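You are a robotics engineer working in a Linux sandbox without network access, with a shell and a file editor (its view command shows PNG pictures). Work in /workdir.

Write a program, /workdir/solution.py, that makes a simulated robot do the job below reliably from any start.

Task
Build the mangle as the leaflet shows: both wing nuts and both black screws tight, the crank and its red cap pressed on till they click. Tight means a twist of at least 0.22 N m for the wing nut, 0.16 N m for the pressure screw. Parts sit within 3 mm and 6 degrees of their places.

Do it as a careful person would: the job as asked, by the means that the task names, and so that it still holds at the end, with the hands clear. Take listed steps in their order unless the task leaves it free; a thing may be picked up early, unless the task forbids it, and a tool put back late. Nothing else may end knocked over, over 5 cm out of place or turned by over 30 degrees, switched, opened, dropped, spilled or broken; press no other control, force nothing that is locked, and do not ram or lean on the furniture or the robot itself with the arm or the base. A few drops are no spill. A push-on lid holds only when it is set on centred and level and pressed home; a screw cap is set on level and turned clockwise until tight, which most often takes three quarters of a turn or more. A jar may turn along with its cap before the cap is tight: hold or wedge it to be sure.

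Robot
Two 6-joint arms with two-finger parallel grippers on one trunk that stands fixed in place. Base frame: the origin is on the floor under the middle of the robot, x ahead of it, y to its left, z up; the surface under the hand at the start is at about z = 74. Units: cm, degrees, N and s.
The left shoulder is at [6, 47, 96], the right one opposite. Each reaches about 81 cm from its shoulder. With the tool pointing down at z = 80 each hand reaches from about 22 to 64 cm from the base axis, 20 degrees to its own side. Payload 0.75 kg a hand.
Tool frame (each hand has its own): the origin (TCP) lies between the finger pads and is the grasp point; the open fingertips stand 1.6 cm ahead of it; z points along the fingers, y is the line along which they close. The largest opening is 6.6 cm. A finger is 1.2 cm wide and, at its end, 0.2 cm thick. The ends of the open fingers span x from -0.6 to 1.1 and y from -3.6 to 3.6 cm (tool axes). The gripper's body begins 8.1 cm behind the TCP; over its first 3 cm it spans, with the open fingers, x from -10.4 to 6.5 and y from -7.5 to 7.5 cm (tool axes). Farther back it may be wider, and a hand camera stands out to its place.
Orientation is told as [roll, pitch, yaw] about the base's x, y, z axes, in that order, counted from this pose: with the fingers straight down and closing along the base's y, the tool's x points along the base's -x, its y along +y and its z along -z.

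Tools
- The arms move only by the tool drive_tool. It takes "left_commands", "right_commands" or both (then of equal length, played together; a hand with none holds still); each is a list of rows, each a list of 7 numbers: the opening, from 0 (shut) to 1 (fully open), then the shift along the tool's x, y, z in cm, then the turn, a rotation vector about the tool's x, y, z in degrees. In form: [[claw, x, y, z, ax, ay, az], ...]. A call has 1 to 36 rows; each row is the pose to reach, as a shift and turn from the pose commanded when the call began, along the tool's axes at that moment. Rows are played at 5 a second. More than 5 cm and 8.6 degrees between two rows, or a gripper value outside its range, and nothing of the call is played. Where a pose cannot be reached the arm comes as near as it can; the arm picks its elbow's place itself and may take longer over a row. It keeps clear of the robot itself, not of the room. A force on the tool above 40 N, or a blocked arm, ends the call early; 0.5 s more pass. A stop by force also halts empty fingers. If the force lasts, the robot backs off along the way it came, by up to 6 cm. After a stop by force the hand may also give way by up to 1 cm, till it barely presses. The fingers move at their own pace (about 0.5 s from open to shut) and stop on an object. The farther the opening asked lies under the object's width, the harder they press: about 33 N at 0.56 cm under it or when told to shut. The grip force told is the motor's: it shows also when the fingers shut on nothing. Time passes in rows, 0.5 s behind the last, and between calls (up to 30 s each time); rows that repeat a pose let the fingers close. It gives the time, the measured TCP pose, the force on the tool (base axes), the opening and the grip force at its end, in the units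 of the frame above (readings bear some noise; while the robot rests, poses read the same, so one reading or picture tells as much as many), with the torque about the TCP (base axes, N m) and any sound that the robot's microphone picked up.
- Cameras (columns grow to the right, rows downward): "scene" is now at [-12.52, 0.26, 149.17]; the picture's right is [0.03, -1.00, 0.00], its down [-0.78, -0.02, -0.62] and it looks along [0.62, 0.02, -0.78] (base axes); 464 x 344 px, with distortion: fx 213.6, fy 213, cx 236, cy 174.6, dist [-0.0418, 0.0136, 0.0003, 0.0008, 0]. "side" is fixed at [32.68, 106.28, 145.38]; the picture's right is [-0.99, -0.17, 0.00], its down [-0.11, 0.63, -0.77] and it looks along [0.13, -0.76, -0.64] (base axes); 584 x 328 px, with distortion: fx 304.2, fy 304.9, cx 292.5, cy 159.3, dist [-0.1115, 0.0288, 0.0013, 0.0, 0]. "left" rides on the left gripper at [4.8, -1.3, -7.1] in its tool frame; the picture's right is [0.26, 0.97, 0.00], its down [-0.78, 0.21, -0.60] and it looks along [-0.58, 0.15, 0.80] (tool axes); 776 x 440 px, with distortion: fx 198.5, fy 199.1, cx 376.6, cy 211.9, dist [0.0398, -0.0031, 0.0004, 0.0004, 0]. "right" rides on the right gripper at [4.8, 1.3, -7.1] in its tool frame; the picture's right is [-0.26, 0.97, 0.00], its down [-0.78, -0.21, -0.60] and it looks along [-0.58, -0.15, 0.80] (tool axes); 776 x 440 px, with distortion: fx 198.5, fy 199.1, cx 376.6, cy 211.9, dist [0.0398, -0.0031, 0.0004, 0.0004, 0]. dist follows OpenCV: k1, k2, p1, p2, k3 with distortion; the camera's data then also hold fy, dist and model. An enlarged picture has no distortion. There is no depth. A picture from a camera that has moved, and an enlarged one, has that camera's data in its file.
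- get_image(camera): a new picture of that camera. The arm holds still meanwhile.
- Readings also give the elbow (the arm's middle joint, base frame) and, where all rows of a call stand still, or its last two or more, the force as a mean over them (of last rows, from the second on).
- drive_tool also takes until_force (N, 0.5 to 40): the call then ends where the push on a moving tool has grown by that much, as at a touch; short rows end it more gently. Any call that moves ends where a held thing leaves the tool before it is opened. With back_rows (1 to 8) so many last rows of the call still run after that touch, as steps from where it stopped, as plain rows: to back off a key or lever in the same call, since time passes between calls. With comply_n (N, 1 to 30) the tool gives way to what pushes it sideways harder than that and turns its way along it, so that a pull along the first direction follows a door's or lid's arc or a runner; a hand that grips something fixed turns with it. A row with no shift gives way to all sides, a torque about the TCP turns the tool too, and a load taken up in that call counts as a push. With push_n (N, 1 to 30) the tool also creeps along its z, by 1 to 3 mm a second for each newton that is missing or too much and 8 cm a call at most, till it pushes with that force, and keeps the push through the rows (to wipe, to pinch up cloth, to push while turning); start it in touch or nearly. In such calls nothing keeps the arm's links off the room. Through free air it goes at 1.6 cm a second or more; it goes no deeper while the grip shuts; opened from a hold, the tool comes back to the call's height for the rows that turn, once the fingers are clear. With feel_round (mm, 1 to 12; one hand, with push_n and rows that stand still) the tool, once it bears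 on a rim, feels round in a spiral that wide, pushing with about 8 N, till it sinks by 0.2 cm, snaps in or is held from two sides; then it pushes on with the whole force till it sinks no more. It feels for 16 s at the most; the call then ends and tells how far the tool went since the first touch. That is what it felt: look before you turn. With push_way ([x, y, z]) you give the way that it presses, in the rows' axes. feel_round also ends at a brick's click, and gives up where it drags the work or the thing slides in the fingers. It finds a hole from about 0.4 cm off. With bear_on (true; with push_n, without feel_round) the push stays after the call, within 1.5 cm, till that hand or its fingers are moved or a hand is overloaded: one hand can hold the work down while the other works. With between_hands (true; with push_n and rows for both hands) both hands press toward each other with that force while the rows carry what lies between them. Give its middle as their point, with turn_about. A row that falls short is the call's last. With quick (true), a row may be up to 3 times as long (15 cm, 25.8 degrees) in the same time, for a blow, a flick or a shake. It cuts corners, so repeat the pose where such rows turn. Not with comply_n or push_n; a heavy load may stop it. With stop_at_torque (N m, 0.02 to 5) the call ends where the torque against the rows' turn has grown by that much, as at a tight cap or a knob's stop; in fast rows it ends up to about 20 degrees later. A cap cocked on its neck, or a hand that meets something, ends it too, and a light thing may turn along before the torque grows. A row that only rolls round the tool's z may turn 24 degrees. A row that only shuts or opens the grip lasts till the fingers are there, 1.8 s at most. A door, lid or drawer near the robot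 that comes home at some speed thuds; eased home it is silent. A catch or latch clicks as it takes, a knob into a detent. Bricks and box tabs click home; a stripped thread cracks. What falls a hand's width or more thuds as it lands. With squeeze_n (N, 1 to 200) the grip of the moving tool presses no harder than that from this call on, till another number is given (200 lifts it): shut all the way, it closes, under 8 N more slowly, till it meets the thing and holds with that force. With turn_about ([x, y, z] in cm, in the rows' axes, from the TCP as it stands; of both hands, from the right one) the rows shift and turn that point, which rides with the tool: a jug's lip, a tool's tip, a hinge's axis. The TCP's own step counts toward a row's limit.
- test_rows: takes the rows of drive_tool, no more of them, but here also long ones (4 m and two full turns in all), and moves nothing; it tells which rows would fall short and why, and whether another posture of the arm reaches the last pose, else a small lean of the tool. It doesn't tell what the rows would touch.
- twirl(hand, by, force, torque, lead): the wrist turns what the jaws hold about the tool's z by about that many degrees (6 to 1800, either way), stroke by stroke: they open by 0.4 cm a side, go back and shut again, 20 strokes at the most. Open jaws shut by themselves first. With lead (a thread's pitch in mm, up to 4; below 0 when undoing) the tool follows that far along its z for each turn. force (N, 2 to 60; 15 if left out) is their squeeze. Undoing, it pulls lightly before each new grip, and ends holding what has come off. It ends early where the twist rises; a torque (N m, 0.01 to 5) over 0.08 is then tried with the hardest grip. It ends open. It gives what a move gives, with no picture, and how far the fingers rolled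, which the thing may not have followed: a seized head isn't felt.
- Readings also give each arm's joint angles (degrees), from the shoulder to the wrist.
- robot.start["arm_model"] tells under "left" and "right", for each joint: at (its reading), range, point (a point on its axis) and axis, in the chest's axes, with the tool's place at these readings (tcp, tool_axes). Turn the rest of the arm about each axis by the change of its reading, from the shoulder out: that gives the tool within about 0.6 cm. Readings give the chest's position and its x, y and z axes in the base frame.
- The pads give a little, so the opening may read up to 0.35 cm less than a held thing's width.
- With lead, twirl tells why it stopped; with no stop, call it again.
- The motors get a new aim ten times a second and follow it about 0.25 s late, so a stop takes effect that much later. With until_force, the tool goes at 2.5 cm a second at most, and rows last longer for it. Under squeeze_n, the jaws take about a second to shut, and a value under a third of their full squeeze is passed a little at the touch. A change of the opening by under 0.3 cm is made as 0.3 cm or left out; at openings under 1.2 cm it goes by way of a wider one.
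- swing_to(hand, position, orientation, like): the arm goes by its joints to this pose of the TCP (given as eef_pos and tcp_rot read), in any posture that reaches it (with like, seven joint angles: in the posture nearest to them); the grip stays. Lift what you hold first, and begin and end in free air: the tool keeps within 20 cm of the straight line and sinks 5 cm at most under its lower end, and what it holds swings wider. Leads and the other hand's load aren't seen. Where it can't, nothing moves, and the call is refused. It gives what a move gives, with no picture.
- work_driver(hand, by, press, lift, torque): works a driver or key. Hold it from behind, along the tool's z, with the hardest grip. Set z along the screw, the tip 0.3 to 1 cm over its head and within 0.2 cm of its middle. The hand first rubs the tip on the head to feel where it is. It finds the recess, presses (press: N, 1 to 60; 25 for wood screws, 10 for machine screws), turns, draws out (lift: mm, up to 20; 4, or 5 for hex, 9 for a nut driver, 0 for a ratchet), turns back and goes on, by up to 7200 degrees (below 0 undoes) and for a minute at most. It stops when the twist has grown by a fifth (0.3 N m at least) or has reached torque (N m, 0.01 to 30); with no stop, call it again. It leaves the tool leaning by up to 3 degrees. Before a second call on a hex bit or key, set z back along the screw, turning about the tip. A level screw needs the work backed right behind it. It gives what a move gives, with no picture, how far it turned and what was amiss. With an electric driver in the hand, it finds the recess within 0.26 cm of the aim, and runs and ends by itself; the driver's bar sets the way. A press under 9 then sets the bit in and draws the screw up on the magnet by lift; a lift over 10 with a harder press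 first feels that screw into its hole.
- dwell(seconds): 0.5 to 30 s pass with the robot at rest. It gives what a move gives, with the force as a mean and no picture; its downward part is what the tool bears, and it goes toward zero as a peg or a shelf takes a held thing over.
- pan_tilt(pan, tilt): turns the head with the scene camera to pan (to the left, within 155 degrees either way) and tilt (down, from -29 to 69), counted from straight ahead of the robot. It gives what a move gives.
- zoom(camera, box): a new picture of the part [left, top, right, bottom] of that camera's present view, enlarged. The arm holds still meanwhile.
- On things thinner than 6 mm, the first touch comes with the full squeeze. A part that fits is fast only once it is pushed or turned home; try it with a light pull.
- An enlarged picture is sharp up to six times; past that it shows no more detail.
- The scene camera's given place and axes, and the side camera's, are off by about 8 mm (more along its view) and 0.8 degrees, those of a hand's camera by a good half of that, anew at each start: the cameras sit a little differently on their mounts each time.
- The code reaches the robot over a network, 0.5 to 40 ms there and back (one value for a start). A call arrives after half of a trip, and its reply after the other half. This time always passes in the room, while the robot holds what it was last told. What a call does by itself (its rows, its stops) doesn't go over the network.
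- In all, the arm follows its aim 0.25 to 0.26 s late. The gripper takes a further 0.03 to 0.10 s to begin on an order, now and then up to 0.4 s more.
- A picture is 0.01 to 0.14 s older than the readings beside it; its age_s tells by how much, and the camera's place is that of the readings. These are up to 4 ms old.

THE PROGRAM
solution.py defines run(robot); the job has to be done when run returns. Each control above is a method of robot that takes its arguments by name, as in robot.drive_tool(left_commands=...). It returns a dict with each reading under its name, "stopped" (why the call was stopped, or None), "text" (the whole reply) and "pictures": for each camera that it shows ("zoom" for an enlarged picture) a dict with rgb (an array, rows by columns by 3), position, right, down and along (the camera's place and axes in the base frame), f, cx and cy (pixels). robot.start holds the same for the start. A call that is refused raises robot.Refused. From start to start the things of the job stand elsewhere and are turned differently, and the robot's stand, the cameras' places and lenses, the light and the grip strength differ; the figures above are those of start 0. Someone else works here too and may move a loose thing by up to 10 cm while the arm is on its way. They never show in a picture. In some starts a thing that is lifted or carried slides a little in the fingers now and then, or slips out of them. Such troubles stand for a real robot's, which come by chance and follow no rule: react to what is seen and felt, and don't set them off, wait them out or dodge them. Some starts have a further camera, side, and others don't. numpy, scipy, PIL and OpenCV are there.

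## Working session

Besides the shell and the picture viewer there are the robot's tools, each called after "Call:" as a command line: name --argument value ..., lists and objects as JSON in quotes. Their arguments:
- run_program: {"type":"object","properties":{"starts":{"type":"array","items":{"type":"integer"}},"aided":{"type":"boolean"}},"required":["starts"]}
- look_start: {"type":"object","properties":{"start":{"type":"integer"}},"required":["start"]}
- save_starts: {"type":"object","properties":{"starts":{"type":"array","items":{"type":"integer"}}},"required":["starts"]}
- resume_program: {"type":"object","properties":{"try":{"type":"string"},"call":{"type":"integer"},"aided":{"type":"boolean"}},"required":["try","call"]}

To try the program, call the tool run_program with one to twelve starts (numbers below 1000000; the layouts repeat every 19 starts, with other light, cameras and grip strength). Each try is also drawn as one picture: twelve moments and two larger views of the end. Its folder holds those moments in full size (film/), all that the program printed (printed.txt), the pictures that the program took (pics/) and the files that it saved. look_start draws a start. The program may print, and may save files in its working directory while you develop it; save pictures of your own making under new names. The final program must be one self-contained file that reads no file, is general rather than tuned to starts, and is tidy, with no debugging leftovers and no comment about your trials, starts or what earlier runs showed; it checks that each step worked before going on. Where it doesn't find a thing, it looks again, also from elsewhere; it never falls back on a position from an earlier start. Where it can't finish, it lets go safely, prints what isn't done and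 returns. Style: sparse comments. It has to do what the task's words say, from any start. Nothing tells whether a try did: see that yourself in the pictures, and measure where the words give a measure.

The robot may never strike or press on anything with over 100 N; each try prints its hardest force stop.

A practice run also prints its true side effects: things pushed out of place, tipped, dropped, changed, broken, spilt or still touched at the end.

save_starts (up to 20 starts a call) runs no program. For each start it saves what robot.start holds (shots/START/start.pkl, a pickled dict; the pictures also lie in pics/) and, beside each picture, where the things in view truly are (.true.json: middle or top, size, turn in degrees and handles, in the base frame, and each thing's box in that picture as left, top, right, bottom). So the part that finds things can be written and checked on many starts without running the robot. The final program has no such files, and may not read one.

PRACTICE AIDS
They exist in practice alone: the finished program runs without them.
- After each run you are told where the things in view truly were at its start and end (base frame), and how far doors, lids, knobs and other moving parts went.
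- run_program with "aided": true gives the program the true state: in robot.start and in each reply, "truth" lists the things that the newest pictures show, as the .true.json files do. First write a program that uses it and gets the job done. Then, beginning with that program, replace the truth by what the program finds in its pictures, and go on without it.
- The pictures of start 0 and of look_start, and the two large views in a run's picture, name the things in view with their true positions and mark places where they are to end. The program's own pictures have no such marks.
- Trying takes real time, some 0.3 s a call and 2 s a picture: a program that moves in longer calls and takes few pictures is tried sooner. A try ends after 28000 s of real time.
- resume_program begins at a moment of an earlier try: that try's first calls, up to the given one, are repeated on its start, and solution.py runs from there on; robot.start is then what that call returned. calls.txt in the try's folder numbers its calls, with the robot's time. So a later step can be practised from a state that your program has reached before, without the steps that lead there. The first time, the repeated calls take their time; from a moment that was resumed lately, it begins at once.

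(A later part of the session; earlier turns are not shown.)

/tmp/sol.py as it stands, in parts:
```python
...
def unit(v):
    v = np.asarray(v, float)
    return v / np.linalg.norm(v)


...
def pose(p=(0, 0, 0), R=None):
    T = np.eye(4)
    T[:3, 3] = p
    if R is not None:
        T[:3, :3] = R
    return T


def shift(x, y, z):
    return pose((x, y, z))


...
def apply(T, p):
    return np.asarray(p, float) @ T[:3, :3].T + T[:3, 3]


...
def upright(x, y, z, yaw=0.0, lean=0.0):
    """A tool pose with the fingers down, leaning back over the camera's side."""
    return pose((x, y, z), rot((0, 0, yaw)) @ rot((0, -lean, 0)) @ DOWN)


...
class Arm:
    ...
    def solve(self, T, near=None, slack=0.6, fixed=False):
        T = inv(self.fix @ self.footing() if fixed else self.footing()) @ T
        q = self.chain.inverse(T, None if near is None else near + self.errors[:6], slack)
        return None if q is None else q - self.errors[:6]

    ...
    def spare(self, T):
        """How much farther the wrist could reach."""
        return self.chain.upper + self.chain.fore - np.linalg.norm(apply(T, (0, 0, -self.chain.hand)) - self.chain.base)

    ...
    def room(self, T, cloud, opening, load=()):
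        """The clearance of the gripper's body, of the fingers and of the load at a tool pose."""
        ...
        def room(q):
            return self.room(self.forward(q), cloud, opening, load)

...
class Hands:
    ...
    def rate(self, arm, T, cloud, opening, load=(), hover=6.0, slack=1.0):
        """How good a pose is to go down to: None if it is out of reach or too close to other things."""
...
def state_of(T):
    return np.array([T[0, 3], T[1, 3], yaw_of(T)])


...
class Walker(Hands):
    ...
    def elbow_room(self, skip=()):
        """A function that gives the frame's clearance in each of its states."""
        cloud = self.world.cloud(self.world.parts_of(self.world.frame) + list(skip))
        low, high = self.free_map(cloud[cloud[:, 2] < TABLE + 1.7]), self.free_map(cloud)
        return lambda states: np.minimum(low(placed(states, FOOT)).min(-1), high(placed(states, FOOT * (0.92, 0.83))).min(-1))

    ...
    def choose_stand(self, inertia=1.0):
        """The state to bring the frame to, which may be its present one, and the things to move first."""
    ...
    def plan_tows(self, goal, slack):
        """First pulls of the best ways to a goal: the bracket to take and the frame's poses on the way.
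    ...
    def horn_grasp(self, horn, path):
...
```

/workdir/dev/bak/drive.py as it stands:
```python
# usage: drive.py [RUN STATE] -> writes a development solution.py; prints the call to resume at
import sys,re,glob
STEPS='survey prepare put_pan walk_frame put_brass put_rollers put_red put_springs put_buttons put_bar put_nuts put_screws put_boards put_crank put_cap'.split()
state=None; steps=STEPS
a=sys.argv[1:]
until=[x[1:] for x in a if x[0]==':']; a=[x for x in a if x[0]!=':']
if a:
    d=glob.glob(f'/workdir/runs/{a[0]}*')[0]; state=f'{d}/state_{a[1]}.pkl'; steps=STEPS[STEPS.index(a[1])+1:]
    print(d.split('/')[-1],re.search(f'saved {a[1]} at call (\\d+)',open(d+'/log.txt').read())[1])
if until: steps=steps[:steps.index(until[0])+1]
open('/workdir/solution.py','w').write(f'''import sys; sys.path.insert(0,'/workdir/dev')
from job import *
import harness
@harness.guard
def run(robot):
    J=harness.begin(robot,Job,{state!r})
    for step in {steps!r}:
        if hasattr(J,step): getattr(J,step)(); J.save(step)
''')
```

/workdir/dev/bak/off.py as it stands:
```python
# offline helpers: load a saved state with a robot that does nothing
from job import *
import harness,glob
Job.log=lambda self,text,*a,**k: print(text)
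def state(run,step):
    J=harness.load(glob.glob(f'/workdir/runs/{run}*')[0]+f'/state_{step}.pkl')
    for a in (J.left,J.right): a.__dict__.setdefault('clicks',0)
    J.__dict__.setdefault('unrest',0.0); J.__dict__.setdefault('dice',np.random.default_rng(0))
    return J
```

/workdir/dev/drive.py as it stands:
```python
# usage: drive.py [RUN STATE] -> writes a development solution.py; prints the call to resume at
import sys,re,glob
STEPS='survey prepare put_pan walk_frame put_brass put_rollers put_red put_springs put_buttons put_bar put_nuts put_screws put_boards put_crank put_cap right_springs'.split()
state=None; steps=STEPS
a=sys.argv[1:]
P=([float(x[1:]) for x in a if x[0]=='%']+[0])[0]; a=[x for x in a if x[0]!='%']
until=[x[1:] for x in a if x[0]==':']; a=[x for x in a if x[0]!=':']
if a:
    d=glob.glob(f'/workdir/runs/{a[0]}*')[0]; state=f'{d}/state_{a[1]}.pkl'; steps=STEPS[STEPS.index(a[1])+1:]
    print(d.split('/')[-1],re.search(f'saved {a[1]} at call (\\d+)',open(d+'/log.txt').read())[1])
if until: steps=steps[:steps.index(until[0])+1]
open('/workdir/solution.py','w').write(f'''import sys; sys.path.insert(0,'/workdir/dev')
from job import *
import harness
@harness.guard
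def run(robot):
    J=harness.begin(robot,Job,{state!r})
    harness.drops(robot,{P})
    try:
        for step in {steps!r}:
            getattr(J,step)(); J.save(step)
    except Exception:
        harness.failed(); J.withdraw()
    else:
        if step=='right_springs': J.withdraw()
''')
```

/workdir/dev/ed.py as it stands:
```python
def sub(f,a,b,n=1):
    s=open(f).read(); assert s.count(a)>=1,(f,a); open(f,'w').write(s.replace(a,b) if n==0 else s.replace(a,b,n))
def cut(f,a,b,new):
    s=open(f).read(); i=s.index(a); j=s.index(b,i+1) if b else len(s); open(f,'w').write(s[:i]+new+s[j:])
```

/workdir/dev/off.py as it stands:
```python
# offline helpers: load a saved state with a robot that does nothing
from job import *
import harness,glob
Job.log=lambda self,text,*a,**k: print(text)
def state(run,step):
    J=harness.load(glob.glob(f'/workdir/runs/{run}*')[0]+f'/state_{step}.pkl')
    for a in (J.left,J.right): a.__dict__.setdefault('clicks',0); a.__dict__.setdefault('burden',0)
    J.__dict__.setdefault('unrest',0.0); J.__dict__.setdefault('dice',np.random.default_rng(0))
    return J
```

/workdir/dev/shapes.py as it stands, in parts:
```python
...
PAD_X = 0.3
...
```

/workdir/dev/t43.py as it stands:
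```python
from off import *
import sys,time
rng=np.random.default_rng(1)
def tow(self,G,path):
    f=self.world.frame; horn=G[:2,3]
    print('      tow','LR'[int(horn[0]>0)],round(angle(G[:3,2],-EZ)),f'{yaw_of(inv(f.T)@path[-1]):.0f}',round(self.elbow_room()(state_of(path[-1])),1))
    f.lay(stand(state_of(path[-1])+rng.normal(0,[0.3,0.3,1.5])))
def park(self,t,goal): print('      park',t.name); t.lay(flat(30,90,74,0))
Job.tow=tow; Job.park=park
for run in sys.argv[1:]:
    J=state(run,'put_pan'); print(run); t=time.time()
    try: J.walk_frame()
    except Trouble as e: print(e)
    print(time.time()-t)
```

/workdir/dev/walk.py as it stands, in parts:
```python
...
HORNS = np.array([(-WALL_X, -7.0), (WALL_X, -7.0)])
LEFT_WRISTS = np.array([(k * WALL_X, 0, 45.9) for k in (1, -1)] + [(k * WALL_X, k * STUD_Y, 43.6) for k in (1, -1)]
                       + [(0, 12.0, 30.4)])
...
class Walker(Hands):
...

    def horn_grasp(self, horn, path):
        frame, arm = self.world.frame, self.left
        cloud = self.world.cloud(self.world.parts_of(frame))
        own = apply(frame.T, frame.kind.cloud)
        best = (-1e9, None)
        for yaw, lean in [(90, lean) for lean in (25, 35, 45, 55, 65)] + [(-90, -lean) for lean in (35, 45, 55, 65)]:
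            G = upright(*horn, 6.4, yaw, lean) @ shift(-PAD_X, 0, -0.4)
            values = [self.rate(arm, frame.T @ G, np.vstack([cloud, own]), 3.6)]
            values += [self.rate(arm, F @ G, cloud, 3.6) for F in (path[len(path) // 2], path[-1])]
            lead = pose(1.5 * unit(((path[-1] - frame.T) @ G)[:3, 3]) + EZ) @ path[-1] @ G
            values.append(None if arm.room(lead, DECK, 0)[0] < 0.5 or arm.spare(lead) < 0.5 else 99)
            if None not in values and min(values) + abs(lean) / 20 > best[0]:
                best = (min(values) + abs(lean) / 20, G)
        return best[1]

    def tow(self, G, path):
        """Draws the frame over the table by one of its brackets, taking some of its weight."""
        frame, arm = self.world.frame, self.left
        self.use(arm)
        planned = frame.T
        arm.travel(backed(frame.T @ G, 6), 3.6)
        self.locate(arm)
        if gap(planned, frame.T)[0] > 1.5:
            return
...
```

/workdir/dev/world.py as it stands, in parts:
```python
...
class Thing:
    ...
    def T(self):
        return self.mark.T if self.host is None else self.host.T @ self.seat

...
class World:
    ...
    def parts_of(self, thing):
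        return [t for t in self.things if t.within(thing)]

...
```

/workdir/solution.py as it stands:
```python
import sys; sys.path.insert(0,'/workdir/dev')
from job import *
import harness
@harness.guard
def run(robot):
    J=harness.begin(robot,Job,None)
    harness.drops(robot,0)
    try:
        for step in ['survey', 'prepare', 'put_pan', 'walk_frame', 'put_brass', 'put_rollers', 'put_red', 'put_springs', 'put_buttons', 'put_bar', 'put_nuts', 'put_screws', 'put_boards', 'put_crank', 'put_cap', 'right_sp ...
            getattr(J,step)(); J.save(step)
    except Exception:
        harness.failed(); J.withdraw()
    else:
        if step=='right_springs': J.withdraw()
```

View /workdir/pics/a.png

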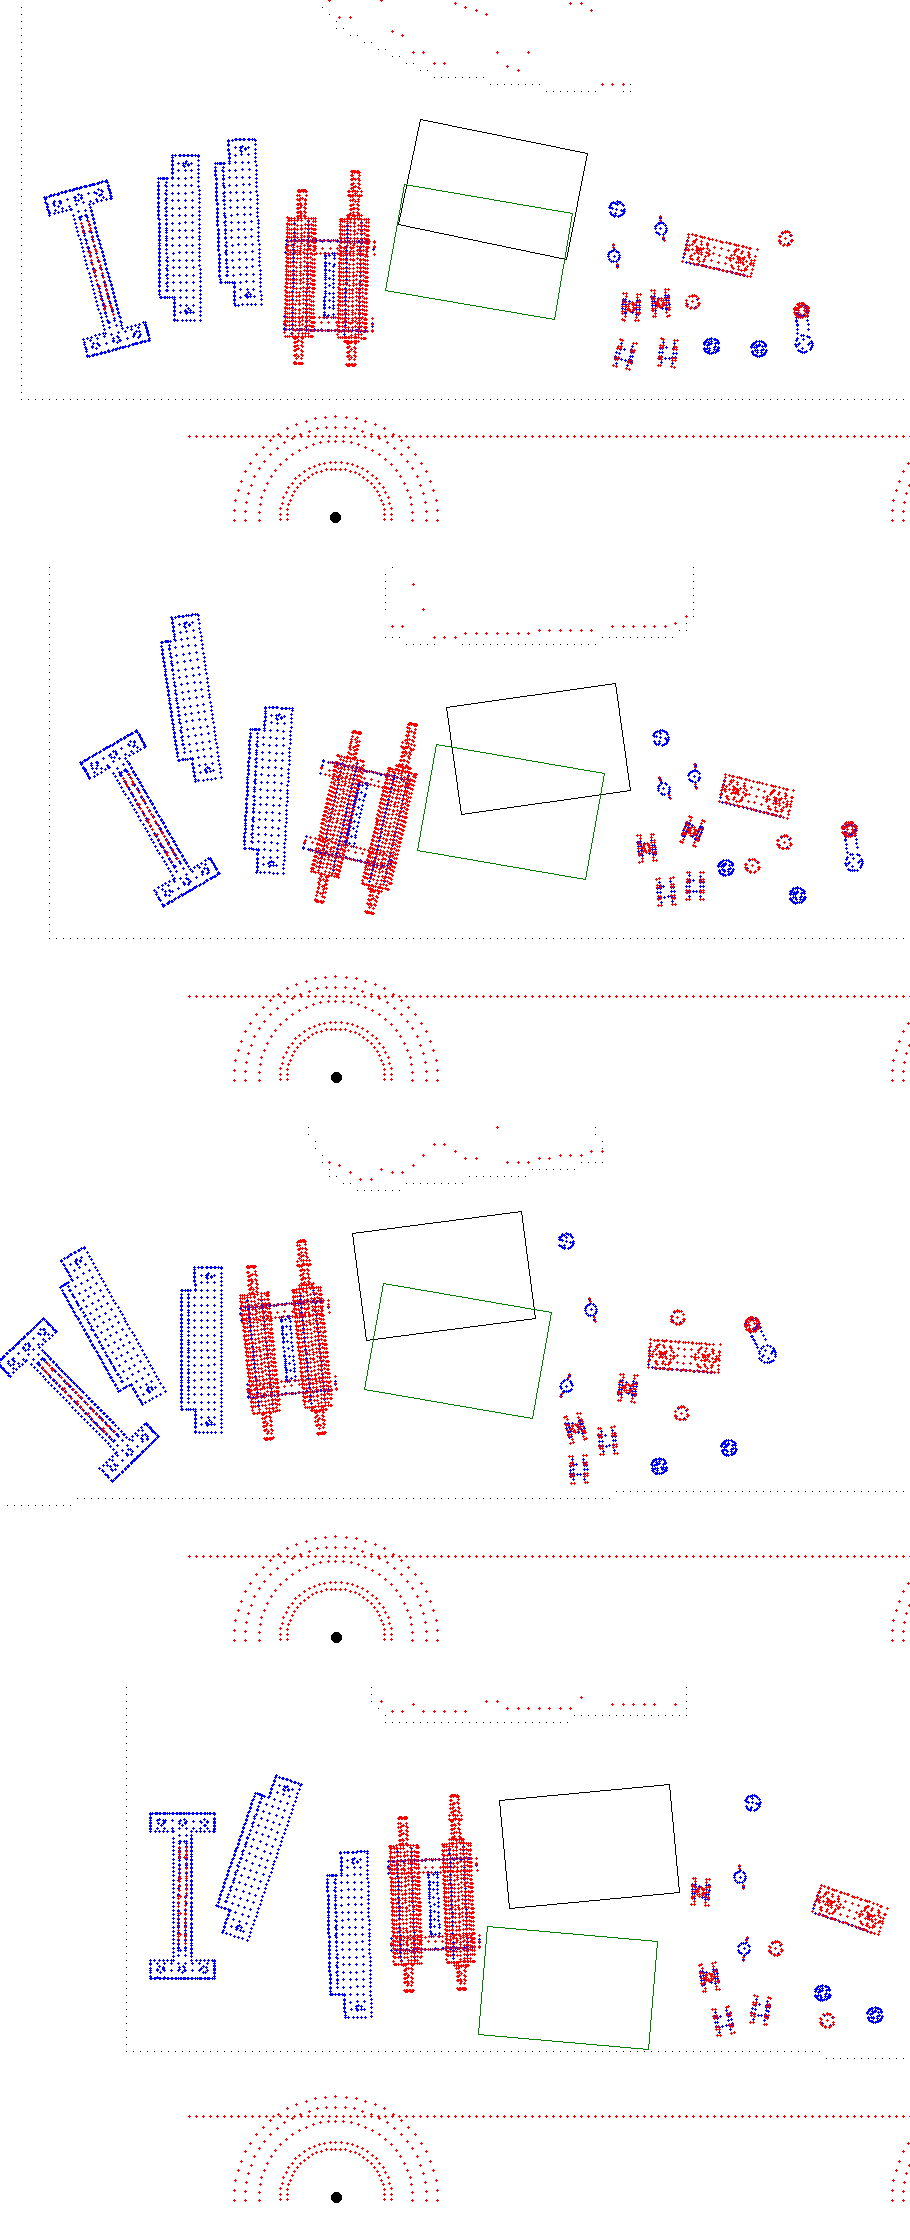

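```bash
cd /workdir/dev; cat > t47.py <<'E'
from off import *
import sys
for run in sys.argv[1:]:
    J=state(run,'put_pan'); f=J.world.frame; arm=J.left
    goal,h=J.choose_stand(); print(run,state_of(f.T),goal)
    for n,(horn,path) in zip(range(8),J.plan_tows(goal,1.2)):
        print('LR'[int(horn[0]>0)],state_of(path[-1]),J.horn_grasp(horn,path) is not None, round(float(J.elbow_room()(state_of(path[-1]))),1))
    cloud=J.world.cloud(J.world.parts_of(f)); own=apply(f.T,f.kind.cloud)
    for horn in HORNS:
      for yaw, lean in [(90, lean) for lean in (25, 35, 45, 55, 65)] + [(-90, -lean) for lean in (35, 45, 55, 65)]:
        G = upright(*horn, 6.4, yaw, lean) @ shift(-PAD_X, 0, -0.4); T=f.T@G
        print(horn,yaw,lean,arm.solve(T,slack=1),arm.room(T,cloud,3.6),arm.room(T,own,3.6),J.rate(arm,T,np.vstack([cloud,own]),3.6))
E
python t47.py 062_start8 062_start10; grep -n "def frame\|FRAME\|BODY\|DECK\|STUD_Y" shapes.py world.py | head -30; sed -n 1,75p shapes.py
```

```text
062_start8 [  52.97   24.51 -101.56] [  44.     26.51 -100.  ]
L [  52.66   24.38 -100.06] False 4.1
L [ 47.45  24.58 -82.56] False 3.8
L [ 48.43  23.45 -82.56] False 2.5
R [  51.56   26.2  -111.56] True 2.8
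L [ 46.27  23.44 -76.56] False 2.3
L [ 50.28  23.01 -87.56] False 2.5
R [  51.95   25.67 -108.56] True 3.2
R [  52.74   24.75 -103.06] True 4.1
[-10.5  -7. ] 90 25 [ 15.67  19.71 121.32  -8.23  13.46  11.07] [5.33 3.66 9.  ] [-0.28  1.03  9.  ] None
[-10.5  -7. ] 90 35 [  16.02   18.88  128.54 -136.92    2.73  139.96] [4.35 3.36 9.  ] [1.28 1.01 9.  ] None
[-10.5  -7. ] 90 45 None [3.49 3.07 9.  ] [3.14 1.01 9.  ] None
[-10.5  -7. ] 90 55 None [2.37 2.51 9.  ] [5.22 1.01 9.  ] None
[-10.5  -7. ] 90 65 None [1.97 1.89 9.  ] [4.41 1.02 9.  ] None
[-10.5  -7. ] -90 -35 [  16.08   18.95  129.64 -147.65    3.67  -29.24] [3.05 3.17 9.  ] [2.35 1.01 9.  ] None
[-10.5  -7. ] -90 -45 [  16.44   20.74  135.4  -172.8    20.7    -3.78] [1.81 2.82 9.  ] [3.77 1.01 9.  ] None
[-10.5  -7. ] -90 -55 None [1.06 2.44 9.  ] [3.37 1.01 9.  ] None
[-10.5  -7. ] -90 -65 None [0.14 1.64 9.  ] [0.93 1.02 9.  ] None
[10.5 -7. ] 90 25 [ 45.95  28.89 104.32 -31.12  28.31  59.03] [8.46 5.47 9.  ] [1.66 1.03 9.  ] 3.706471263583846
[10.5 -7. ] 90 35 [ 48.48  27.92 110.97 -62.45  22.52  91.22] [7.68 5.49 9.  ] [3.04 1.01 9.  ] 3.4789468567038364
[10.5 -7. ] 90 45 [ 51.01  28.73 116.27 -97.26  26.07 127.36] [6.99 5.55 9.  ] [4.66 1.01 9.  ] 2.15947128875015
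[10.5 -7. ] 90 55 [  53.38   31.37  120.02 -117.6    36.55  149.46] [6.18 5.64 9.  ] [6.07 1.01 9.  ] 0.9872596135328064
[10.5 -7. ] 90 65 [  55.4    35.7   122.02 -127.36   49.62  161.31] [3.6  5.77 9.  ] [3.6  1.02 9.  ] None
[10.5 -7. ] -90 -35 [ 48.91  27.93 111.97 -64.52  22.29 -86.18] [7.12 5.56 9.  ] [2.35 1.01 9.  ] 3.401057140454616
[10.5 -7. ] -90 -45 [ 51.43  29.05 117.02 -98.96  26.43 -50.36] [5.91 5.64 9.  ] [3.77 1.01 9.  ] 3.290399079121701
[10.5 -7. ] -90 -55 [  53.75   31.99  120.48 -118.43   37.19  -29.08] [3.37 5.75 9.  ] [3.37 1.01 9.  ] 2.7634585512882195
[10.5 -7. ] -90 -65 [  55.69   36.58  122.18 -127.72   50.32  -17.69] [0.93 5.89 9.  ] [0.93 1.02 9.  ] None
062_start10 [ 52.96  18.02 -81.92] [  44.     22.02 -100.  ]
R [  49.55   20.42 -100.92] True 3.2
L [ 49.62  18.91 -74.92] True 4.3
L [ 50.75  17.92 -74.92] True 3.3
R [  48.66   21.39 -106.92] True 2.0
L [ 52.32  17.41 -77.92] True 2.8
L [ 49.1   18.28 -71.92] True 3.6
R [ 50.37  19.68 -95.92] True 4.3
L [ 44.32  20.21 -67.92] True 2.1
[-10.5  -7. ] 90 25 [ 33.88  22.89 115.21 -36.28  29.94  71.75] [7.22 5.47 9.  ] [-0.28  1.03  9.  ] None
[-10.5  -7. ] 90 35 [ 37.3   22.75 120.71 -67.    28.29 104.1 ] [6.51 5.49 9.  ] [1.28 1.01 9.  ] 2.052475545409321
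[-10.5  -7. ] 90 45 [ 40.71  24.44 125.   -93.19  34.45 132.53] [5.75 5.55 9.  ] [3.14 1.01 9.  ] 2.0483510161219742
[-10.5  -7. ] 90 55 [  43.89   27.99  127.85 -107.93   45.31  150.13] [5.04 5.64 9.  ] [5.22 1.01 9.  ] 0.9707249997121701
[-10.5  -7. ] 90 65 [  46.58   33.19  129.1  -115.25   57.97  160.78] [4.12 5.77 9.  ] [4.12 1.02 9.  ] 0.030270750745461594
[-10.5  -7. ] -90 -35 [ 37.88  22.9  121.52 -68.61  28.26 -73.58] [6.47 5.56 9.  ] [2.35 1.01 9.  ] 3.5673696557485313
[-10.5  -7. ] -90 -45 [ 41.27  24.91 125.58 -94.32  34.82 -45.55] [5.66 5.64 9.  ] [3.77 1.01 9.  ] 3.328507455654466
[-10.5  -7. ] -90 -55 [  44.38   28.76  128.18 -108.49   45.86  -28.47] [3.37 5.75 9.  ] [3.37 1.01 9.  ] 2.7663549236757388
[-10.5  -7. ] -90 -65 [  46.97   34.2   129.14 -115.47   58.54  -18.15] [0.93 5.89 9.  ] [0.93 1.02 9.  ] 0.5681407983687744
[10.5 -7. ] 90 25 [ 50.76  48.24  66.48 -25.23  56.83  70.75] [6.92 4.63 9.  ] [1.66 1.03 9.  ] 3.5807387986625434
[10.5 -7. ] 90 35 [ 53.69  47.    72.66 -40.1   52.29  84.56] [5.94 4.37 9.  ] [3.04 1.01 9.  ] 3.5757223186597935
[10.5 -7. ] 90 45 [ 56.43  47.31  77.11 -56.06  51.62  99.73] [4.54 4.26 9.  ] [4.66 1.01 9.  ] 2.6779457517237266
[10.5 -7. ] 90 55 [ 58.84  49.03  79.91 -70.83  54.63 113.79] [2.98 4.28 9.  ] [6.07 1.01 9.  ] 1.7633049596974981
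[10.5 -7. ] 90 65 [ 60.79  52.02  81.09 -82.98  60.42 125.05] [1.27 4.06 9.  ] [4.41 1.02 9.  ] -0.3549447244933379
[10.5 -7. ] -90 -35 [ 54.17  46.95  73.53 -40.57  51.96 -94.33] [5.19 4.37 9.  ] [2.35 1.01 9.  ] 3.2794147901235906
[10.5 -7. ] -90 -45 [ 56.86  47.5   77.69 -56.54  51.5  -79.15] [3.09 4.3  9.  ] [3.77 1.01 9.  ] 2.9822798130922625
[10.5 -7. ] -90 -55 [ 59.21  49.45  80.22 -71.2   54.68 -65.23] [1.32 4.41 9.  ] [3.37 1.01 9.  ] 1.3045357468816718
[10.5 -7. ] -90 -65 [ 61.07  52.63  81.13 -83.2   60.56 -54.16] [0.93 3.24 9.  ] [0.93 1.02 9.  ] 0.35289746514258835
shapes.py:23:BODY = Shape([], plain=[
shapes.py:44:WALL_X, STUD_Y, POST_TOP, STUD_TOP = 10.5, 3.1, 16.6, 19.6
shapes.py:48:def frame_shape(topped=False):
shapes.py:58:        solids.append(lathe([(POST_TOP - 0.1, 0.38), (19.48, 0.38), (19.63, 0.24)], k * WALL_X, k * STUD_Y, 12))
shapes.py:59:        solids.append(lathe([(POST_TOP - 0.1, 0.37), (17.5, 0.37), (17.65, 0.23)], k * WALL_X, -k * STUD_Y, 12))
shapes.py:98:    holes = [ring(k * WALL_X, j * STUD_Y, BAR + 0.001, 0.44, 12) for k in (1, -1) for j in (-1, 0, 1)]
shapes.py:193:TOPPED_FRAME = frame_shape(True)
world.py:5:DECK = np.array([(17.6, y, z) for y in range(-68, 69) for z in (78, 81, 83.8)]
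world.py:141:    def frame(self):
world.py:173:                         + [self.backdrop, DECK])
from vis import *

# ---------------------------------------------------------------- the hand and the parts (cm)

TABLE = 74.0
TIP = 1.6
PAD_X = 0.3


def finger_shapes():
    wedge = np.array([(0.874, 0, TIP), (-0.146, 0, TIP), (1.746, 0.427, -3), (-1.744, 0.427, -3),
                      (0.874, 0.065, TIP), (-0.146, 0.065, TIP), (1.773, 2.129, -3), (-1.744, 2.129, -3)])
    root = np.array([(x, y, z) for x, z in ((1.75, -3), (-1.75, -3), (1.9, -4), (1.9, -9), (-1.9, -9), (-2.3, -5.3))
                     for y in (0.5, 2.13 if z == -3 else 2.6)])
    hump = np.array([(1.92 + 0.9 * math.cos(a), y, -5.15 + 0.9 * math.sin(a)) for a in np.arange(10) * np.pi / 5
                     for y in (0.6, 2.6)])
    return [[s * (1, k, 1) for s in (wedge, root, hump)] for k in (1, -1)]


FINGERS = [Shape([], plain=s) for s in finger_shapes()]


BODY = Shape([], plain=[
    np.vstack([box(-1.9, 1.9, -7.7, 7.7, -10.1, -7.7), box(-2.5, 2.2, -7.7, 7.7, -10.1, -9.5), box(-3.4, 3, -2, 2, -10.1, -9.5)]),
    box(-3.5, 2.6, -2.6, 2.6, -14, -9.5), box(-3.5, 3.5, -3.5, 3.5, -23, -14),
    slab(-2.2, 2.2, [(-10.4, -9.6), (-11.45, -12.1), (-8.1, -13.8), (-3.3, -13.8), (-3.3, -10.2)])[:, [1, 0, 2]],
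    slab(-2.1, 2.1, [(1.9, -8.4), (5.7, -7.3), (6.65, -8.5), (5.15, -9.7), (1.9, -9.4)])[:, [1, 0, 2]]])


def fingers(T, opening):
    return [(f, T @ shift(0, k * opening / 2, 0)) for f, k in zip(FINGERS, (1, -1))]


def find_mount(view, told, opening):
    """The tool's true pose in the hand camera's frame, from the outline of the fingertips."""
    solids = [s[0] + (0, k * opening / 2, 0) for s, k in zip(finger_shapes(), (1, -1))]
    tips = Shape(solids, step=0.12, only=lambda p: p[:, 2] > -2.6)
    prior = spread(0.4, 0.4, 0.5, 0.3, 0.3, 0.3)
    fits = [refine(view, tips, T, prior, reaches=(20, 10, 5, 3), anchor=told)
            for _, T in slide(view, tips, told, 0.11 * view.f[0], keep=3)]
    return max(fits, key=lambda f: f.score)


WALL_X, STUD_Y, POST_TOP, STUD_TOP = 10.5, 3.1, 16.6, 19.6
FLOOR, SLOT_FOOT, BRACKET_TOP, BRACKET_PIN_Y, BAR = 1.6, 4.6, 7.2, 6.8, 1.15


def frame_shape(topped=False):
    half = [slab(9.8, 11.2, [(0.82, SLOT_FOOT), (4.6, SLOT_FOOT), (4.6, 12.6), (1.5, 12.6), (0.82, 11.83)]),
            box(9.8, 11.2, 1.5, 4.6, 12.6, POST_TOP - 0.1),
            slab(9.8, 11.2, [(4.6, SLOT_FOOT), (8.6, 6.63), (8.6, BRACKET_TOP), (4.6, BRACKET_TOP)]),
            lathe([(BRACKET_TOP, 0.3), (8.6, 0.3), (8.75, 0.16)], WALL_X, BRACKET_PIN_Y, 12)]
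    wall = mirrored(half, 1) + [slab(9.8, 11.2, [(-6.35, FLOOR), (6.35, FLOOR), (4.6, SLOT_FOOT), (-4.6, SLOT_FOOT)]),
                                box(8.62, 8.92, -5.16, 5.16, FLOOR, 2.15)]
    solids = mirrored(wall, 0) + mirrored([box(-8.92, 8.92, 5.16, 5.46, FLOOR, 2.15)], 1)
    solids.append(np.vstack([box(-12.17, 12.17, -7.41, 7.41, 0.48, 1.48), box(-12.05, 12.05, -7.3, 7.3, 0.36, FLOOR)]))
    for k in (1, -1):
        solids.append(lathe([(POST_TOP - 0.1, 0.38), (19.48, 0.38), (19.63, 0.24)], k * WALL_X, k * STUD_Y, 12))
        solids.append(lathe([(POST_TOP - 0.1, 0.37), (17.5, 0.37), (17.65, 0.23)], k * WALL_X, -k * STUD_Y, 12))
    more, holes = ([s + (0, 0, POST_TOP) for s in part] if topped else [] for part in bar_parts())
    return Shape(solids + more, holes, step=0.25, only=lambda p: p[:, 2] > 0.9,
                 colours=['green'] * (len(solids) - 4) + ['steel'] * 4 + ['green'] * len(more))


def cheeks():
    """A bearing: two notched flanges and the web between them."""
    r, zc = 0.66, 1.82
    arc = [(r * math.cos(a), zc - r * math.sin(a)) for a in np.radians([0, 30, 60, 90])]
    half = [slab(0.79, 1.18, [(0.98, 2.2), (1.9, 2.2), (1.9, 0), (r, 0), (r, 1.86)])]
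    half += [slab(0.79, 1.18, [a, b, (b[0], 0), (a[0], 0)]) for a, b in zip(arc, arc[1:])]
    return mirrored(mirrored(half, 1), 0) + [box(-0.79, 0.79, -0.745, 0.745, 0.01, 1.08)]


def lying(profile, n=24):
    return lathe(profile, n=n)[:, [2, 0, 1]]
```

```bash
cd /workdir/dev; cat ed.py; python - <<'E'
from ed import *
sub('walk.py','''        for yaw, lean in [(90, lean) for lean in (25, 35, 45, 55, 65)] + [(-90, -lean) for lean in (35, 45, 55, 65)]:
            G = upright(*horn, 6.4, yaw, lean) @ shift(-PAD_X, 0, -0.4)
''','''        for (y, z, merit, leans), k in product(TOW_HOLDS, (1, -1)):
          for lean in leans:
            G = upright(horn[0], y, z, 90 * k, lean * k) @ shift(-PAD_X, 0, -0.4)
''')
cut('walk.py','    def horn_grasp(','    def tow(','''    def horn_grasp(self, horn, path):
        frame, arm = self.world.frame, self.left
        cloud = self.world.cloud(self.world.parts_of(frame))
        own = apply(frame.T, frame.kind.cloud)
        best = (-1e9, None)
        for (y, z, lean, merit), k in product(TOW_HOLDS, (1, -1)):
            G = upright(horn[0], y, z, 90 * k, lean * k) @ shift(-PAD_X, 0, -0.4)
            values = [self.rate(arm, frame.T @ G, np.vstack([cloud, own]), 3.6)]
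            values += [self.rate(arm, F @ G, cloud, 3.6) for F in (path[len(path) // 2], path[-1])]
            lead = pose(1.5 * unit(((path[-1] - frame.T) @ G)[:3, 3]) + EZ) @ path[-1] @ G
            values.append(None if arm.room(lead, DECK, 0)[0] < 0.5 or arm.spare(lead) < 0.5 else 99)
            if None not in values and min(values) + merit > best[0]:
                best = (min(values) + merit, G)
        return best[1]

''')
sub('walk.py','''LEFT_WRISTS =''','''# along the wall, height, lean and merit of the grasps for towing: on a bracket, or else on the post above it
TOW_HOLDS = [(-7.0, 6.4, lean, lean / 20) for lean in (25, 35, 45, 55, 65)] + [(-3.0, 12.4, lean, -1.5) for lean in (0, 15)]
LEFT_WRISTS =''')
E
grep -n "def horn_grasp" -A16 walk.py | head -5; python t43.py 062_start8 062_start10 062_start9 062_start7 054_start5 054_start4 2>&1 | cut -c1-100 | sed 's/  */ /g' | awk '/^walk/{printf "\n"} {printf "%s | ",$0}'
```

```text
def sub(f,a,b,n=1):
    s=open(f).read(); assert s.count(a)>=1,(f,a); open(f,'w').write(s.replace(a,b) if n==0 else s.replace(a,b,n))
def cut(f,a,b,new):
    s=open(f).read(); i=s.index(a); j=s.index(b,i+1) if b else len(s); open(f,'w').write(s[:i]+new+s[j:])
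153:    def horn_grasp(self, horn, path):
154-        frame, arm = self.world.frame, self.left
155-        cloud = self.world.cloud(self.world.parts_of(frame))
156-        own = apply(frame.T, frame.kind.cloud)
157-        best = (-1e9, None)
062_start8 | 
walk [ 52.97 24.51 -101.56] reach -3.7 goal [ 44. 26.51 -100. ] 5.3 |  tow L 0 2 4.1 | 
walk [ 52.76 24.63 -99.56] reach -3.4 goal [ 44. 26.63 -100. ] 5.3 |  tow L 0 19 3.5 | 
walk [ 46.85 24.78 -79.89] reach -1.0 goal [ 42. 24.78 -95. ] 5.7 |  tow L 25 10 2.5 | 
walk [ 42.82 25.07 -69.35] reach -3.6 goal [ 35. 25.07 -90. ] 10.1 |  tow L 25 10 1.7 | 
walk [ 41.79 23.19 -58.53] reach -7.6 goal [ 35. 25.19 -90. ] 10.2 |  tow R 0 -32 4.1 | 
walk [ 34.96 25.31 -91.25] reach 10.4 goal [ 34.96 25.31 -91.25] 10.4 | 10.336071729660034 | 062_start10 | 
walk [ 52.96 18.02 -81.92] reach -7.5 goal [ 44. 22.02 -100. ] 3.2 |  tow R 35 -19 3.2 | 
walk [ 49.73 20.43 -101.36] reach -2.5 goal [ 44. 22.43 -100. ] 3.5 |  tow L 0 14 3.8 | 
walk [ 45.93 20.06 -87.34] reach -0.6 goal [ 44. 22.06 -100. ] 3.3 |  tow R 35 -14 2.8 | 
walk [ 43.42 22.34 -99.83] reach 3.8 goal [ 43. 21.34 -105. ] 3.5 |  tow L 0 -1 3.5 | 
walk [ 43.48 20.51 -101.6 ] reach 2.8 goal [ 43.48 20.51 -101.6 ] 2.8 | 8.78141713142395 | 062_start9 | 
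walk [ 57.68 31.56 -82.75] reach -12.2 goal [ 47. 29.56 -100. ] 3.5 |  tow L 35 19 2.8 | 
walk [ 54.9 28.41 -63.42] reach -18.4 goal [ 47. 29.41 -100. ] 3.6 |  tow R 35 -32 3.0 | 
walk [ 49.14 30.81 -95.99] reach -0.0 goal [ 47. 29.81 -100. ] 3.3 |  tow L 0 10 2.2 | 
walk [ 47.9 29.82 -85. ] reach -2.7 goal [ 47. 29.82 -100. ] 3.3 |  tow R 35 -10 3.3 | 
walk [ 45.92 30.54 -94.74] reach 1.8 goal [ 46. 30.54 -100. ] 3.3 |  tow L 0 14 3.3 | 
walk [ 41.42 30.57 -81.77] reach -0.3 goal [ 38. 31.57 -90. ] 4.2 |  tow R 0 -14 2.8 | 
walk [ 38.8 31.93 -95.92] reach 5.2 goal [ 38.8 31.93 -95.92] 5.2 | 12.342519044876099 | 062_start7 | 
walk [ 56.22 10.84 -84.64] reach -14.0 goal [ 36. 13.84 -95. ] 2.0 |  tow R 45 -10 2.2 | 
walk [ 54.41 12.06 -95.4 ] reach -10.9 goal [ 38. 14.06 -105. ] 2.0 |  tow L 35 25 1.0 | 
walk [ 48.05 10.55 -69.91] reach -9.2 goal [ 36. 13.55 -95. ] 1.8 |  tow R 45 -10 2.6 | 
walk [ 45.72 11.47 -80.67] reach -6.5 goal [ 36. 13.47 -95. ] 1.8 |  tow L 35 14 1.5 | 
walk [ 41.49 10.42 -65.3 ] reach -5.0 goal [ 35. 13.42 -90. ] 1.9 |  tow R 35 -25 2.0 | 
walk [ 36.4 12.05 -90.77] reach 0.2 goal [ 37. 14.05 -100. ] 2.0 |  tow L 25 -14 2.5 | 
walk [ 39.67 12.06 -106.24] reach -0.3 goal [ 38. 14.06 -105. ] 2.0 |  tow R 0 -4 1.7 | 
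walk [ 38.8 12.81 -110.94] reach 1.2 goal [ 38. 13.81 -105. ] 1.8 |  tow R 0 4 2.4 | 
walk [ 39.4 12.34 -109.41] reach 0.4 goal [ 38. 13.34 -105. ] 1.4 |  tow L 0 4 1.5 | 
walk [ 38.16 13.88 -105.86] reach 1.8 goal [ 38.16 13.88 -105.86] 1.8 | 16.293630361557007 | 054_start5 | 
walk [ 57. 8.18 -92.13] reach -15.5 goal [ 37. 14.18 -105. ] 2.6 |  park brass bearing |  tow R 45 -4 4.0 | 
walk [ 56.06 8.95 -95.75] reach -14.0 goal [ 37. 13.95 -105. ] 2.4 |  tow L 45 19 3.3 | 
walk [ 50.83 8.36 -78.97] reach -12.2 goal [ 37. 14.36 -105. ] 2.8 |  tow R 45 -25 1.3 | 
walk [ 46.33 11.37 -102.81] reach -5.1 goal [ 37. 14.37 -105. ] 2.8 |  tow L 35 19 2.0 | 
walk [ 40.87 11.08 -85.6 ] reach -3.4 goal [ 37. 14.08 -105. ] 2.5 |  tow R 25 -19 1.3 | 
walk [ 37.89 13.89 -105.56] reach 2.0 goal [ 37.89 13.89 -105.56] 2.0 | 9.616244792938232 | 054_start4 | 
walk [ 54.13 22.11 -93.71] reach -5.3 goal [ 42. 23.11 -100. ] 5.3 |  tow L 0 25 1.4 | 
walk [ 47.64 20.28 -68.01] reach -5.3 goal [ 42. 23.28 -100. ] 5.4 |  tow R 35 -32 2.3 | 
walk [ 41.75 23.59 -100.15] reach 5.7 goal [ 41.75 23.59 -100.15] 5.7 | 4.32162880897522 | 
```

```bash
cd /workdir/dev; python drive.py 062_start8 put_pan :walk_frame; grep -a "saved put_pan" ../runs/062_start10/log.txt
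```

```text
062_start8 90
[84 144s] === saved put_pan at call 84
```

Call:
resume_program --try "062_start8" --call 90 --aided true

```text
start 8: the program ran to its end; ended at 281 s after 97 calls; force stops 0; side effects: none; picture: runs/063_start8/film.png
truly, at the start (base frame, cm): mangle frame middle [52.4, 24.7, 83.8], turned -101.0 degrees; drip pan middle [60.3, -7.2, 75.0], turned -116.0 degrees; drive roller middle [41.1, 44.8, 76.8], turned -91.0 degrees; pressure roller middle [39.8, 52.4, 76.8], turned -91.0 degrees; top bar middle [31.0, 25.1, 75.3], turned -100.0 degrees; brass bearing middle [28.9, 5.9, 75.1], turned -105.0 degrees; sliding bearing middle [35.7, 5.0, 75.7], turned -93.0 degrees; coil spring middle [36.5, -3.7, 75.4], turned -93.0 degrees; spring button middle [30.2, -6.5, 74.7], turned -72.0 degrees; feed board middle [47.6, 61.3, 74.5], turned 3.0 degrees; brass bearing middle [29.1, -0.2, 75.1], turned -96.0 degrees; sliding bearing middle [36.3, 0.8, 75.7], turned -86.0 degrees; coil spring middle [45.7, -17.0, 75.4], turned -97.0 degrees; spring button middle [29.8, -13.3, 74.7], turned -75.0 degrees; feed board middle [45.4, 69.7, 74.5], turned 1.0 degrees; wing nut middle [43.0, 7.5, 75.0], turned 13.0 degrees
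truly, at the end (base frame, cm): mangle frame middle [34.7, 23.9, 83.8], turned -89.0 degrees; drip pan middle [34.6, 24.0, 76.6], turned -89.0 degrees; drive roller middle [41.1, 44.8, 76.8], turned -91.0 degrees; pressure roller middle [39.8, 52.4, 76.8], turned -91.0 degrees; top bar middle [41.3, 81.3, 75.3], turned 15.0 degrees; brass bearing middle [28.9, 5.9, 75.1], turned -105.0 degrees; sliding bearing middle [35.7, 5.0, 75.7], turned -93.0 degrees; coil spring middle [36.5, -3.7, 75.4], turned -93.0 degrees; spring button middle [30.2, -6.5, 74.7], turned -72.0 degrees; feed board middle [47.6, 61.3, 74.5], turned 3.0 degrees; brass bearing middle [29.1, -0.2, 75.1], turned -96.0 degrees; sliding bearing middle [36.3, 0.8, 75.7], turned -86.0 degrees; coil spring middle [45.7, -17.0, 75.4], turned -97.0 degrees; spring button middle [29.8, -13.3, 74.7], turned -75.0 degrees; feed board middle [45.4, 69.7, 74.5], turned 1.0 degrees; wing nut middle [43.0, 7.5, 75.0], turned 13.0 degrees
real 131
```

```bash
cd /workdir/dev; cat > wk <<'E'
#!/bin/bash
./lg $1 | sed '/saved walk_frame/q' | grep -a "\] walk\|\] tow\|lifted 16\|\] frame \|stopped\|note\|recover\|shift\|Trouble\|failed" | sed 's/^\[[0-9]* [0-9]*s\] //; s/\(\.[0-9]\)[0-9]/\1/g; s/ goal.*//; s/frame .* off the guess/off/; s/  */ /g; s/lifted 16.2/up/' | awk '/^walk/{printf "\n"} {printf "%s | ",substr($0,1,70)}' ; echo
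E
./wk 063; python drive.py 062_start10 put_pan :walk_frame
```

```text
walk [52.9 24.5 -101.5] reach -3.7 | tow L 0 to [52.6 24.3 -100. ] | up [-0.0 -0.0 0.0] 0.2 f [-1.6 -0.2 -22.2] | towed [-0.5 -0.1 0.3] f [7.3 0.6 -12.1] 1.4 | towed [-0.1 -0.1 0.3] f [10.7 0.1 -16. ] 1.4 | off [0.0 -0.0 -0.1] | 
walk [52.6 24.4 -100.6] reach -3.4 | tow L 0 to [47.1 24.4 -81.5] | up [-0.0 0.0 0.0] 0.2 f [1.6 -0.5 -18.6] | towed [-1.0 -0.6 0.2] f [11.2 0.4 -8.9] 1.4 | towed [0.1 -0.2 0.2] f [10.1 1.4 -13.4] 1.4 | off [-0.2 1.2 3.6] | 
walk [48.1 25.1 -77.9] reach -3.2 | tow L 35 to [45.9 24.9 -71.0] | up [-0.0 -0.0 0.0] 0.4 f [6.9 -4.5 -14.7] | towed [-0.5 0.5 0. ] f [2.6 -2.1 -24. ] 1.4 | towed [-0.3 0.5 -0.0] f [12.2 -9.4 -25.7] 1.4 | off [-0.1 0.1 0.5] | 
walk [46.3 24.6 -70.4] reach -5.4 | tow R 35 to [43.5 25.7 -84.4] | up [-0.0 0.0 0.0] 0.4 f [2.6 -3. -18.8] | towed [-0.2 0.7 0.1] f [4.2 -8. -15.3] 1.4 | towed [0.5 0.3 0.1 ] f [4. -10.3 -18.4] 1.4 | towed [0.6 0.3 0.0] f [1.1 -10.6 -17.4] 1.4 | off [0.1 0.4 -1.4] | 
walk [43.3 25.3 -85.8] reach 4.0 | tow L 25 to [39.3 23.0 -67.0] | up [-0.1 -0.0 0.0] 0.7 f [8.1 -5.6 -14.6] | towed [-0.5 0.2 0.0] f [7.9 -1.4 -21.6] 1.4 | towed [-0.3 0.3 -0.0] f [11.5 -4.6 -20.5] 1.4 | off [-0.1 0.1 0.6] | 
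walk [39.7 22.9 -66.3] reach -1.5 | tow R 35 to [36.8 23.7 -80.4] | up [-0.0 -0. 0.0] 0.5 f [0.8 -1.3 -22.6] | towed [-0.1 0.5 0.3] f [4.1 -7.8 -17.1] 1.4 | off [0.1 -0.0 -0. ] | 
walk [36.9 23.0 -80.5 ] reach 6.9 | tow R 0 to [35.6 23.8 -87.3] | up [-0.0 0.0 0.0] 0.2 f [-2.9 2.5 -22.7] | towed [-0.4 0.5 0.4] f [6.7 -9.1 -14.8] 1.4 | towed [0.4 0.2 0.4] f [5.9 -10.4 -19.8] 1.4 | towed [0.7 0.1 0.3] f [2.6 -11. -21.8] 1.4 | off [0.0 0.4 -1.7] | 
walk [35.1 23.6 -89.0] reach 9.0 | 
062_start10 84
```

Call:
resume_program --try "062_start10" --call 84 --aided true

```text
start 10: the program ran to its end; ended at 218 s after 58 calls; force stops 0; side effects: none; picture: runs/064_start10/film.png
truly, at the start (base frame, cm): mangle frame middle [52.6, 17.8, 83.8], turned -82.0 degrees; drip pan middle [57.0, -14.8, 75.0], turned -92.0 degrees; drive roller middle [42.7, 38.9, 76.8], turned -103.0 degrees; pressure roller middle [43.0, 46.6, 76.8], turned -103.0 degrees; top bar middle [36.1, 17.3, 75.3], turned -90.0 degrees; brass bearing middle [32.2, -0.3, 75.1], turned -86.0 degrees; sliding bearing middle [38.5, 2.4, 75.7], turned -84.0 degrees; coil spring middle [36.0, -12.7, 75.4], turned -91.0 degrees; spring button middle [35.7, -8.9, 74.7], turned -89.0 degrees; feed board middle [46.8, 56.6, 74.5], turned -3.0 degrees; brass bearing middle [33.0, -4.5, 75.1], turned -90.0 degrees; sliding bearing middle [40.8, -4.2, 75.7], turned -111.0 degrees; coil spring middle [39.4, -17.4, 75.4], turned -75.0 degrees; spring button middle [31.7, -19.2, 74.7], turned -122.0 degrees; feed board middle [59.7, 67.7, 74.5], turned 8.0 degrees; wing nut middle [46.9, 0.0, 75.0], turned 34.0 degrees
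truly, at the end (base frame, cm): mangle frame middle [42.4, 21.4, 83.8], turned -112.0 degrees; drip pan middle [42.3, 21.5, 76.6], turned -112.0 degrees; drive roller middle [42.7, 38.9, 76.8], turned -103.0 degrees; pressure roller middle [43.0, 46.6, 76.8], turned -103.0 degrees; top bar middle [43.0, 73.4, 75.3], turned 30.0 degrees; brass bearing middle [32.2, -0.3, 75.1], turned -86.0 degrees; sliding bearing middle [38.5, 2.4, 75.7], turned -84.0 degrees; coil spring middle [36.0, -12.7, 75.4], turned -91.0 degrees; spring button middle [35.7, -8.9, 74.7], turned -89.0 degrees; feed board middle [46.8, 56.6, 74.5], turned -3.0 degrees; brass bearing middle [33.0, -4.5, 75.1], turned -90.0 degrees; sliding bearing middle [40.8, -4.2, 75.7], turned -111.0 degrees; coil spring middle [39.4, -17.4, 75.4], turned -75.0 degrees; spring button middle [31.7, -19.2, 74.7], turned -122.0 degrees; feed board middle [59.7, 67.7, 74.5], turned 8.0 degrees; wing nut middle [46.9, 0.0, 75.0], turned 34.0 degrees
real 75
```

```bash
cd /workdir/dev; ./wk 064
```

```text
walk [52.9 18.0 -81.9] reach -7.5 | tow R 35 to [49.5 20.4 -100.9] | up [-0.0 -0.0 -0.0] 0.2 f [1.7 -1.7 -16.8] | towed [0.1 0.9 0.1] f [4.2 -9.4 -16.2] 1.3 | towed [0.6 0.5 0.1] f [2.5 -9.8 -15.6] 1.3 | towed [0.6 0.4 0.1] f [-2.1 -8.1 -14.8] 1.3 | off [0.1 0.4 -2.1] | 
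walk [49.3 19.7 -103.1] reach -2.6 | tow R 35 to [48.8 20.4 -107.0] | up [-0.0 0.0 0.0] 0.6 f [1.4 -2.7 -13.9] | towed [-0.1 0.3 0.4] f [4. -8.4 -17.7] 1.3 | off [-0.0 -0.0 0.0] | 
walk [48.8 20.2 -106.4] reach -2.1 | tow L 0 to [45.9 18.9 -92.3] | up [-0.1 -0.0 0. ] 0.4 f [-1.2 -0.4 -22.5] | towed [-0.9 -1.5 0.4] f [7.1 4.7 -12.7] 1.4 | towed [0.1 -1.0 0.4 ] f [0.3 11.9 -15. ] 1.4 | towed [0.5 -0.7 0.0] f [-8.5 16.8 -13.8] 1.3 | off [-0.0 0.1 1.2] | 
walk [45.9 19.3 -91.1] reach -0.7 | tow R 35 to [42.9 22.2 -110.0] | up [-0.1 0.0 0.0] 0.5 f [1.4 -1.3 -20.9] | towed [0.2 0.9 0.0] f [0.9 -9.5 -15.2] 1.4 | towed [0.6 0.3 0.0] f [0.2 -9.7 -15. ] 1.3 | towed [0.6 0.3 0.0] f [-10.8 -5.5 -9.9] 1.3 | off [0.1 0.4 -1.6] | 
walk [42.7 21.6 -111.7] reach 3.6 | 
```

```bash
cd /workdir/dev; python drive.py
```

```text
(no output)
```

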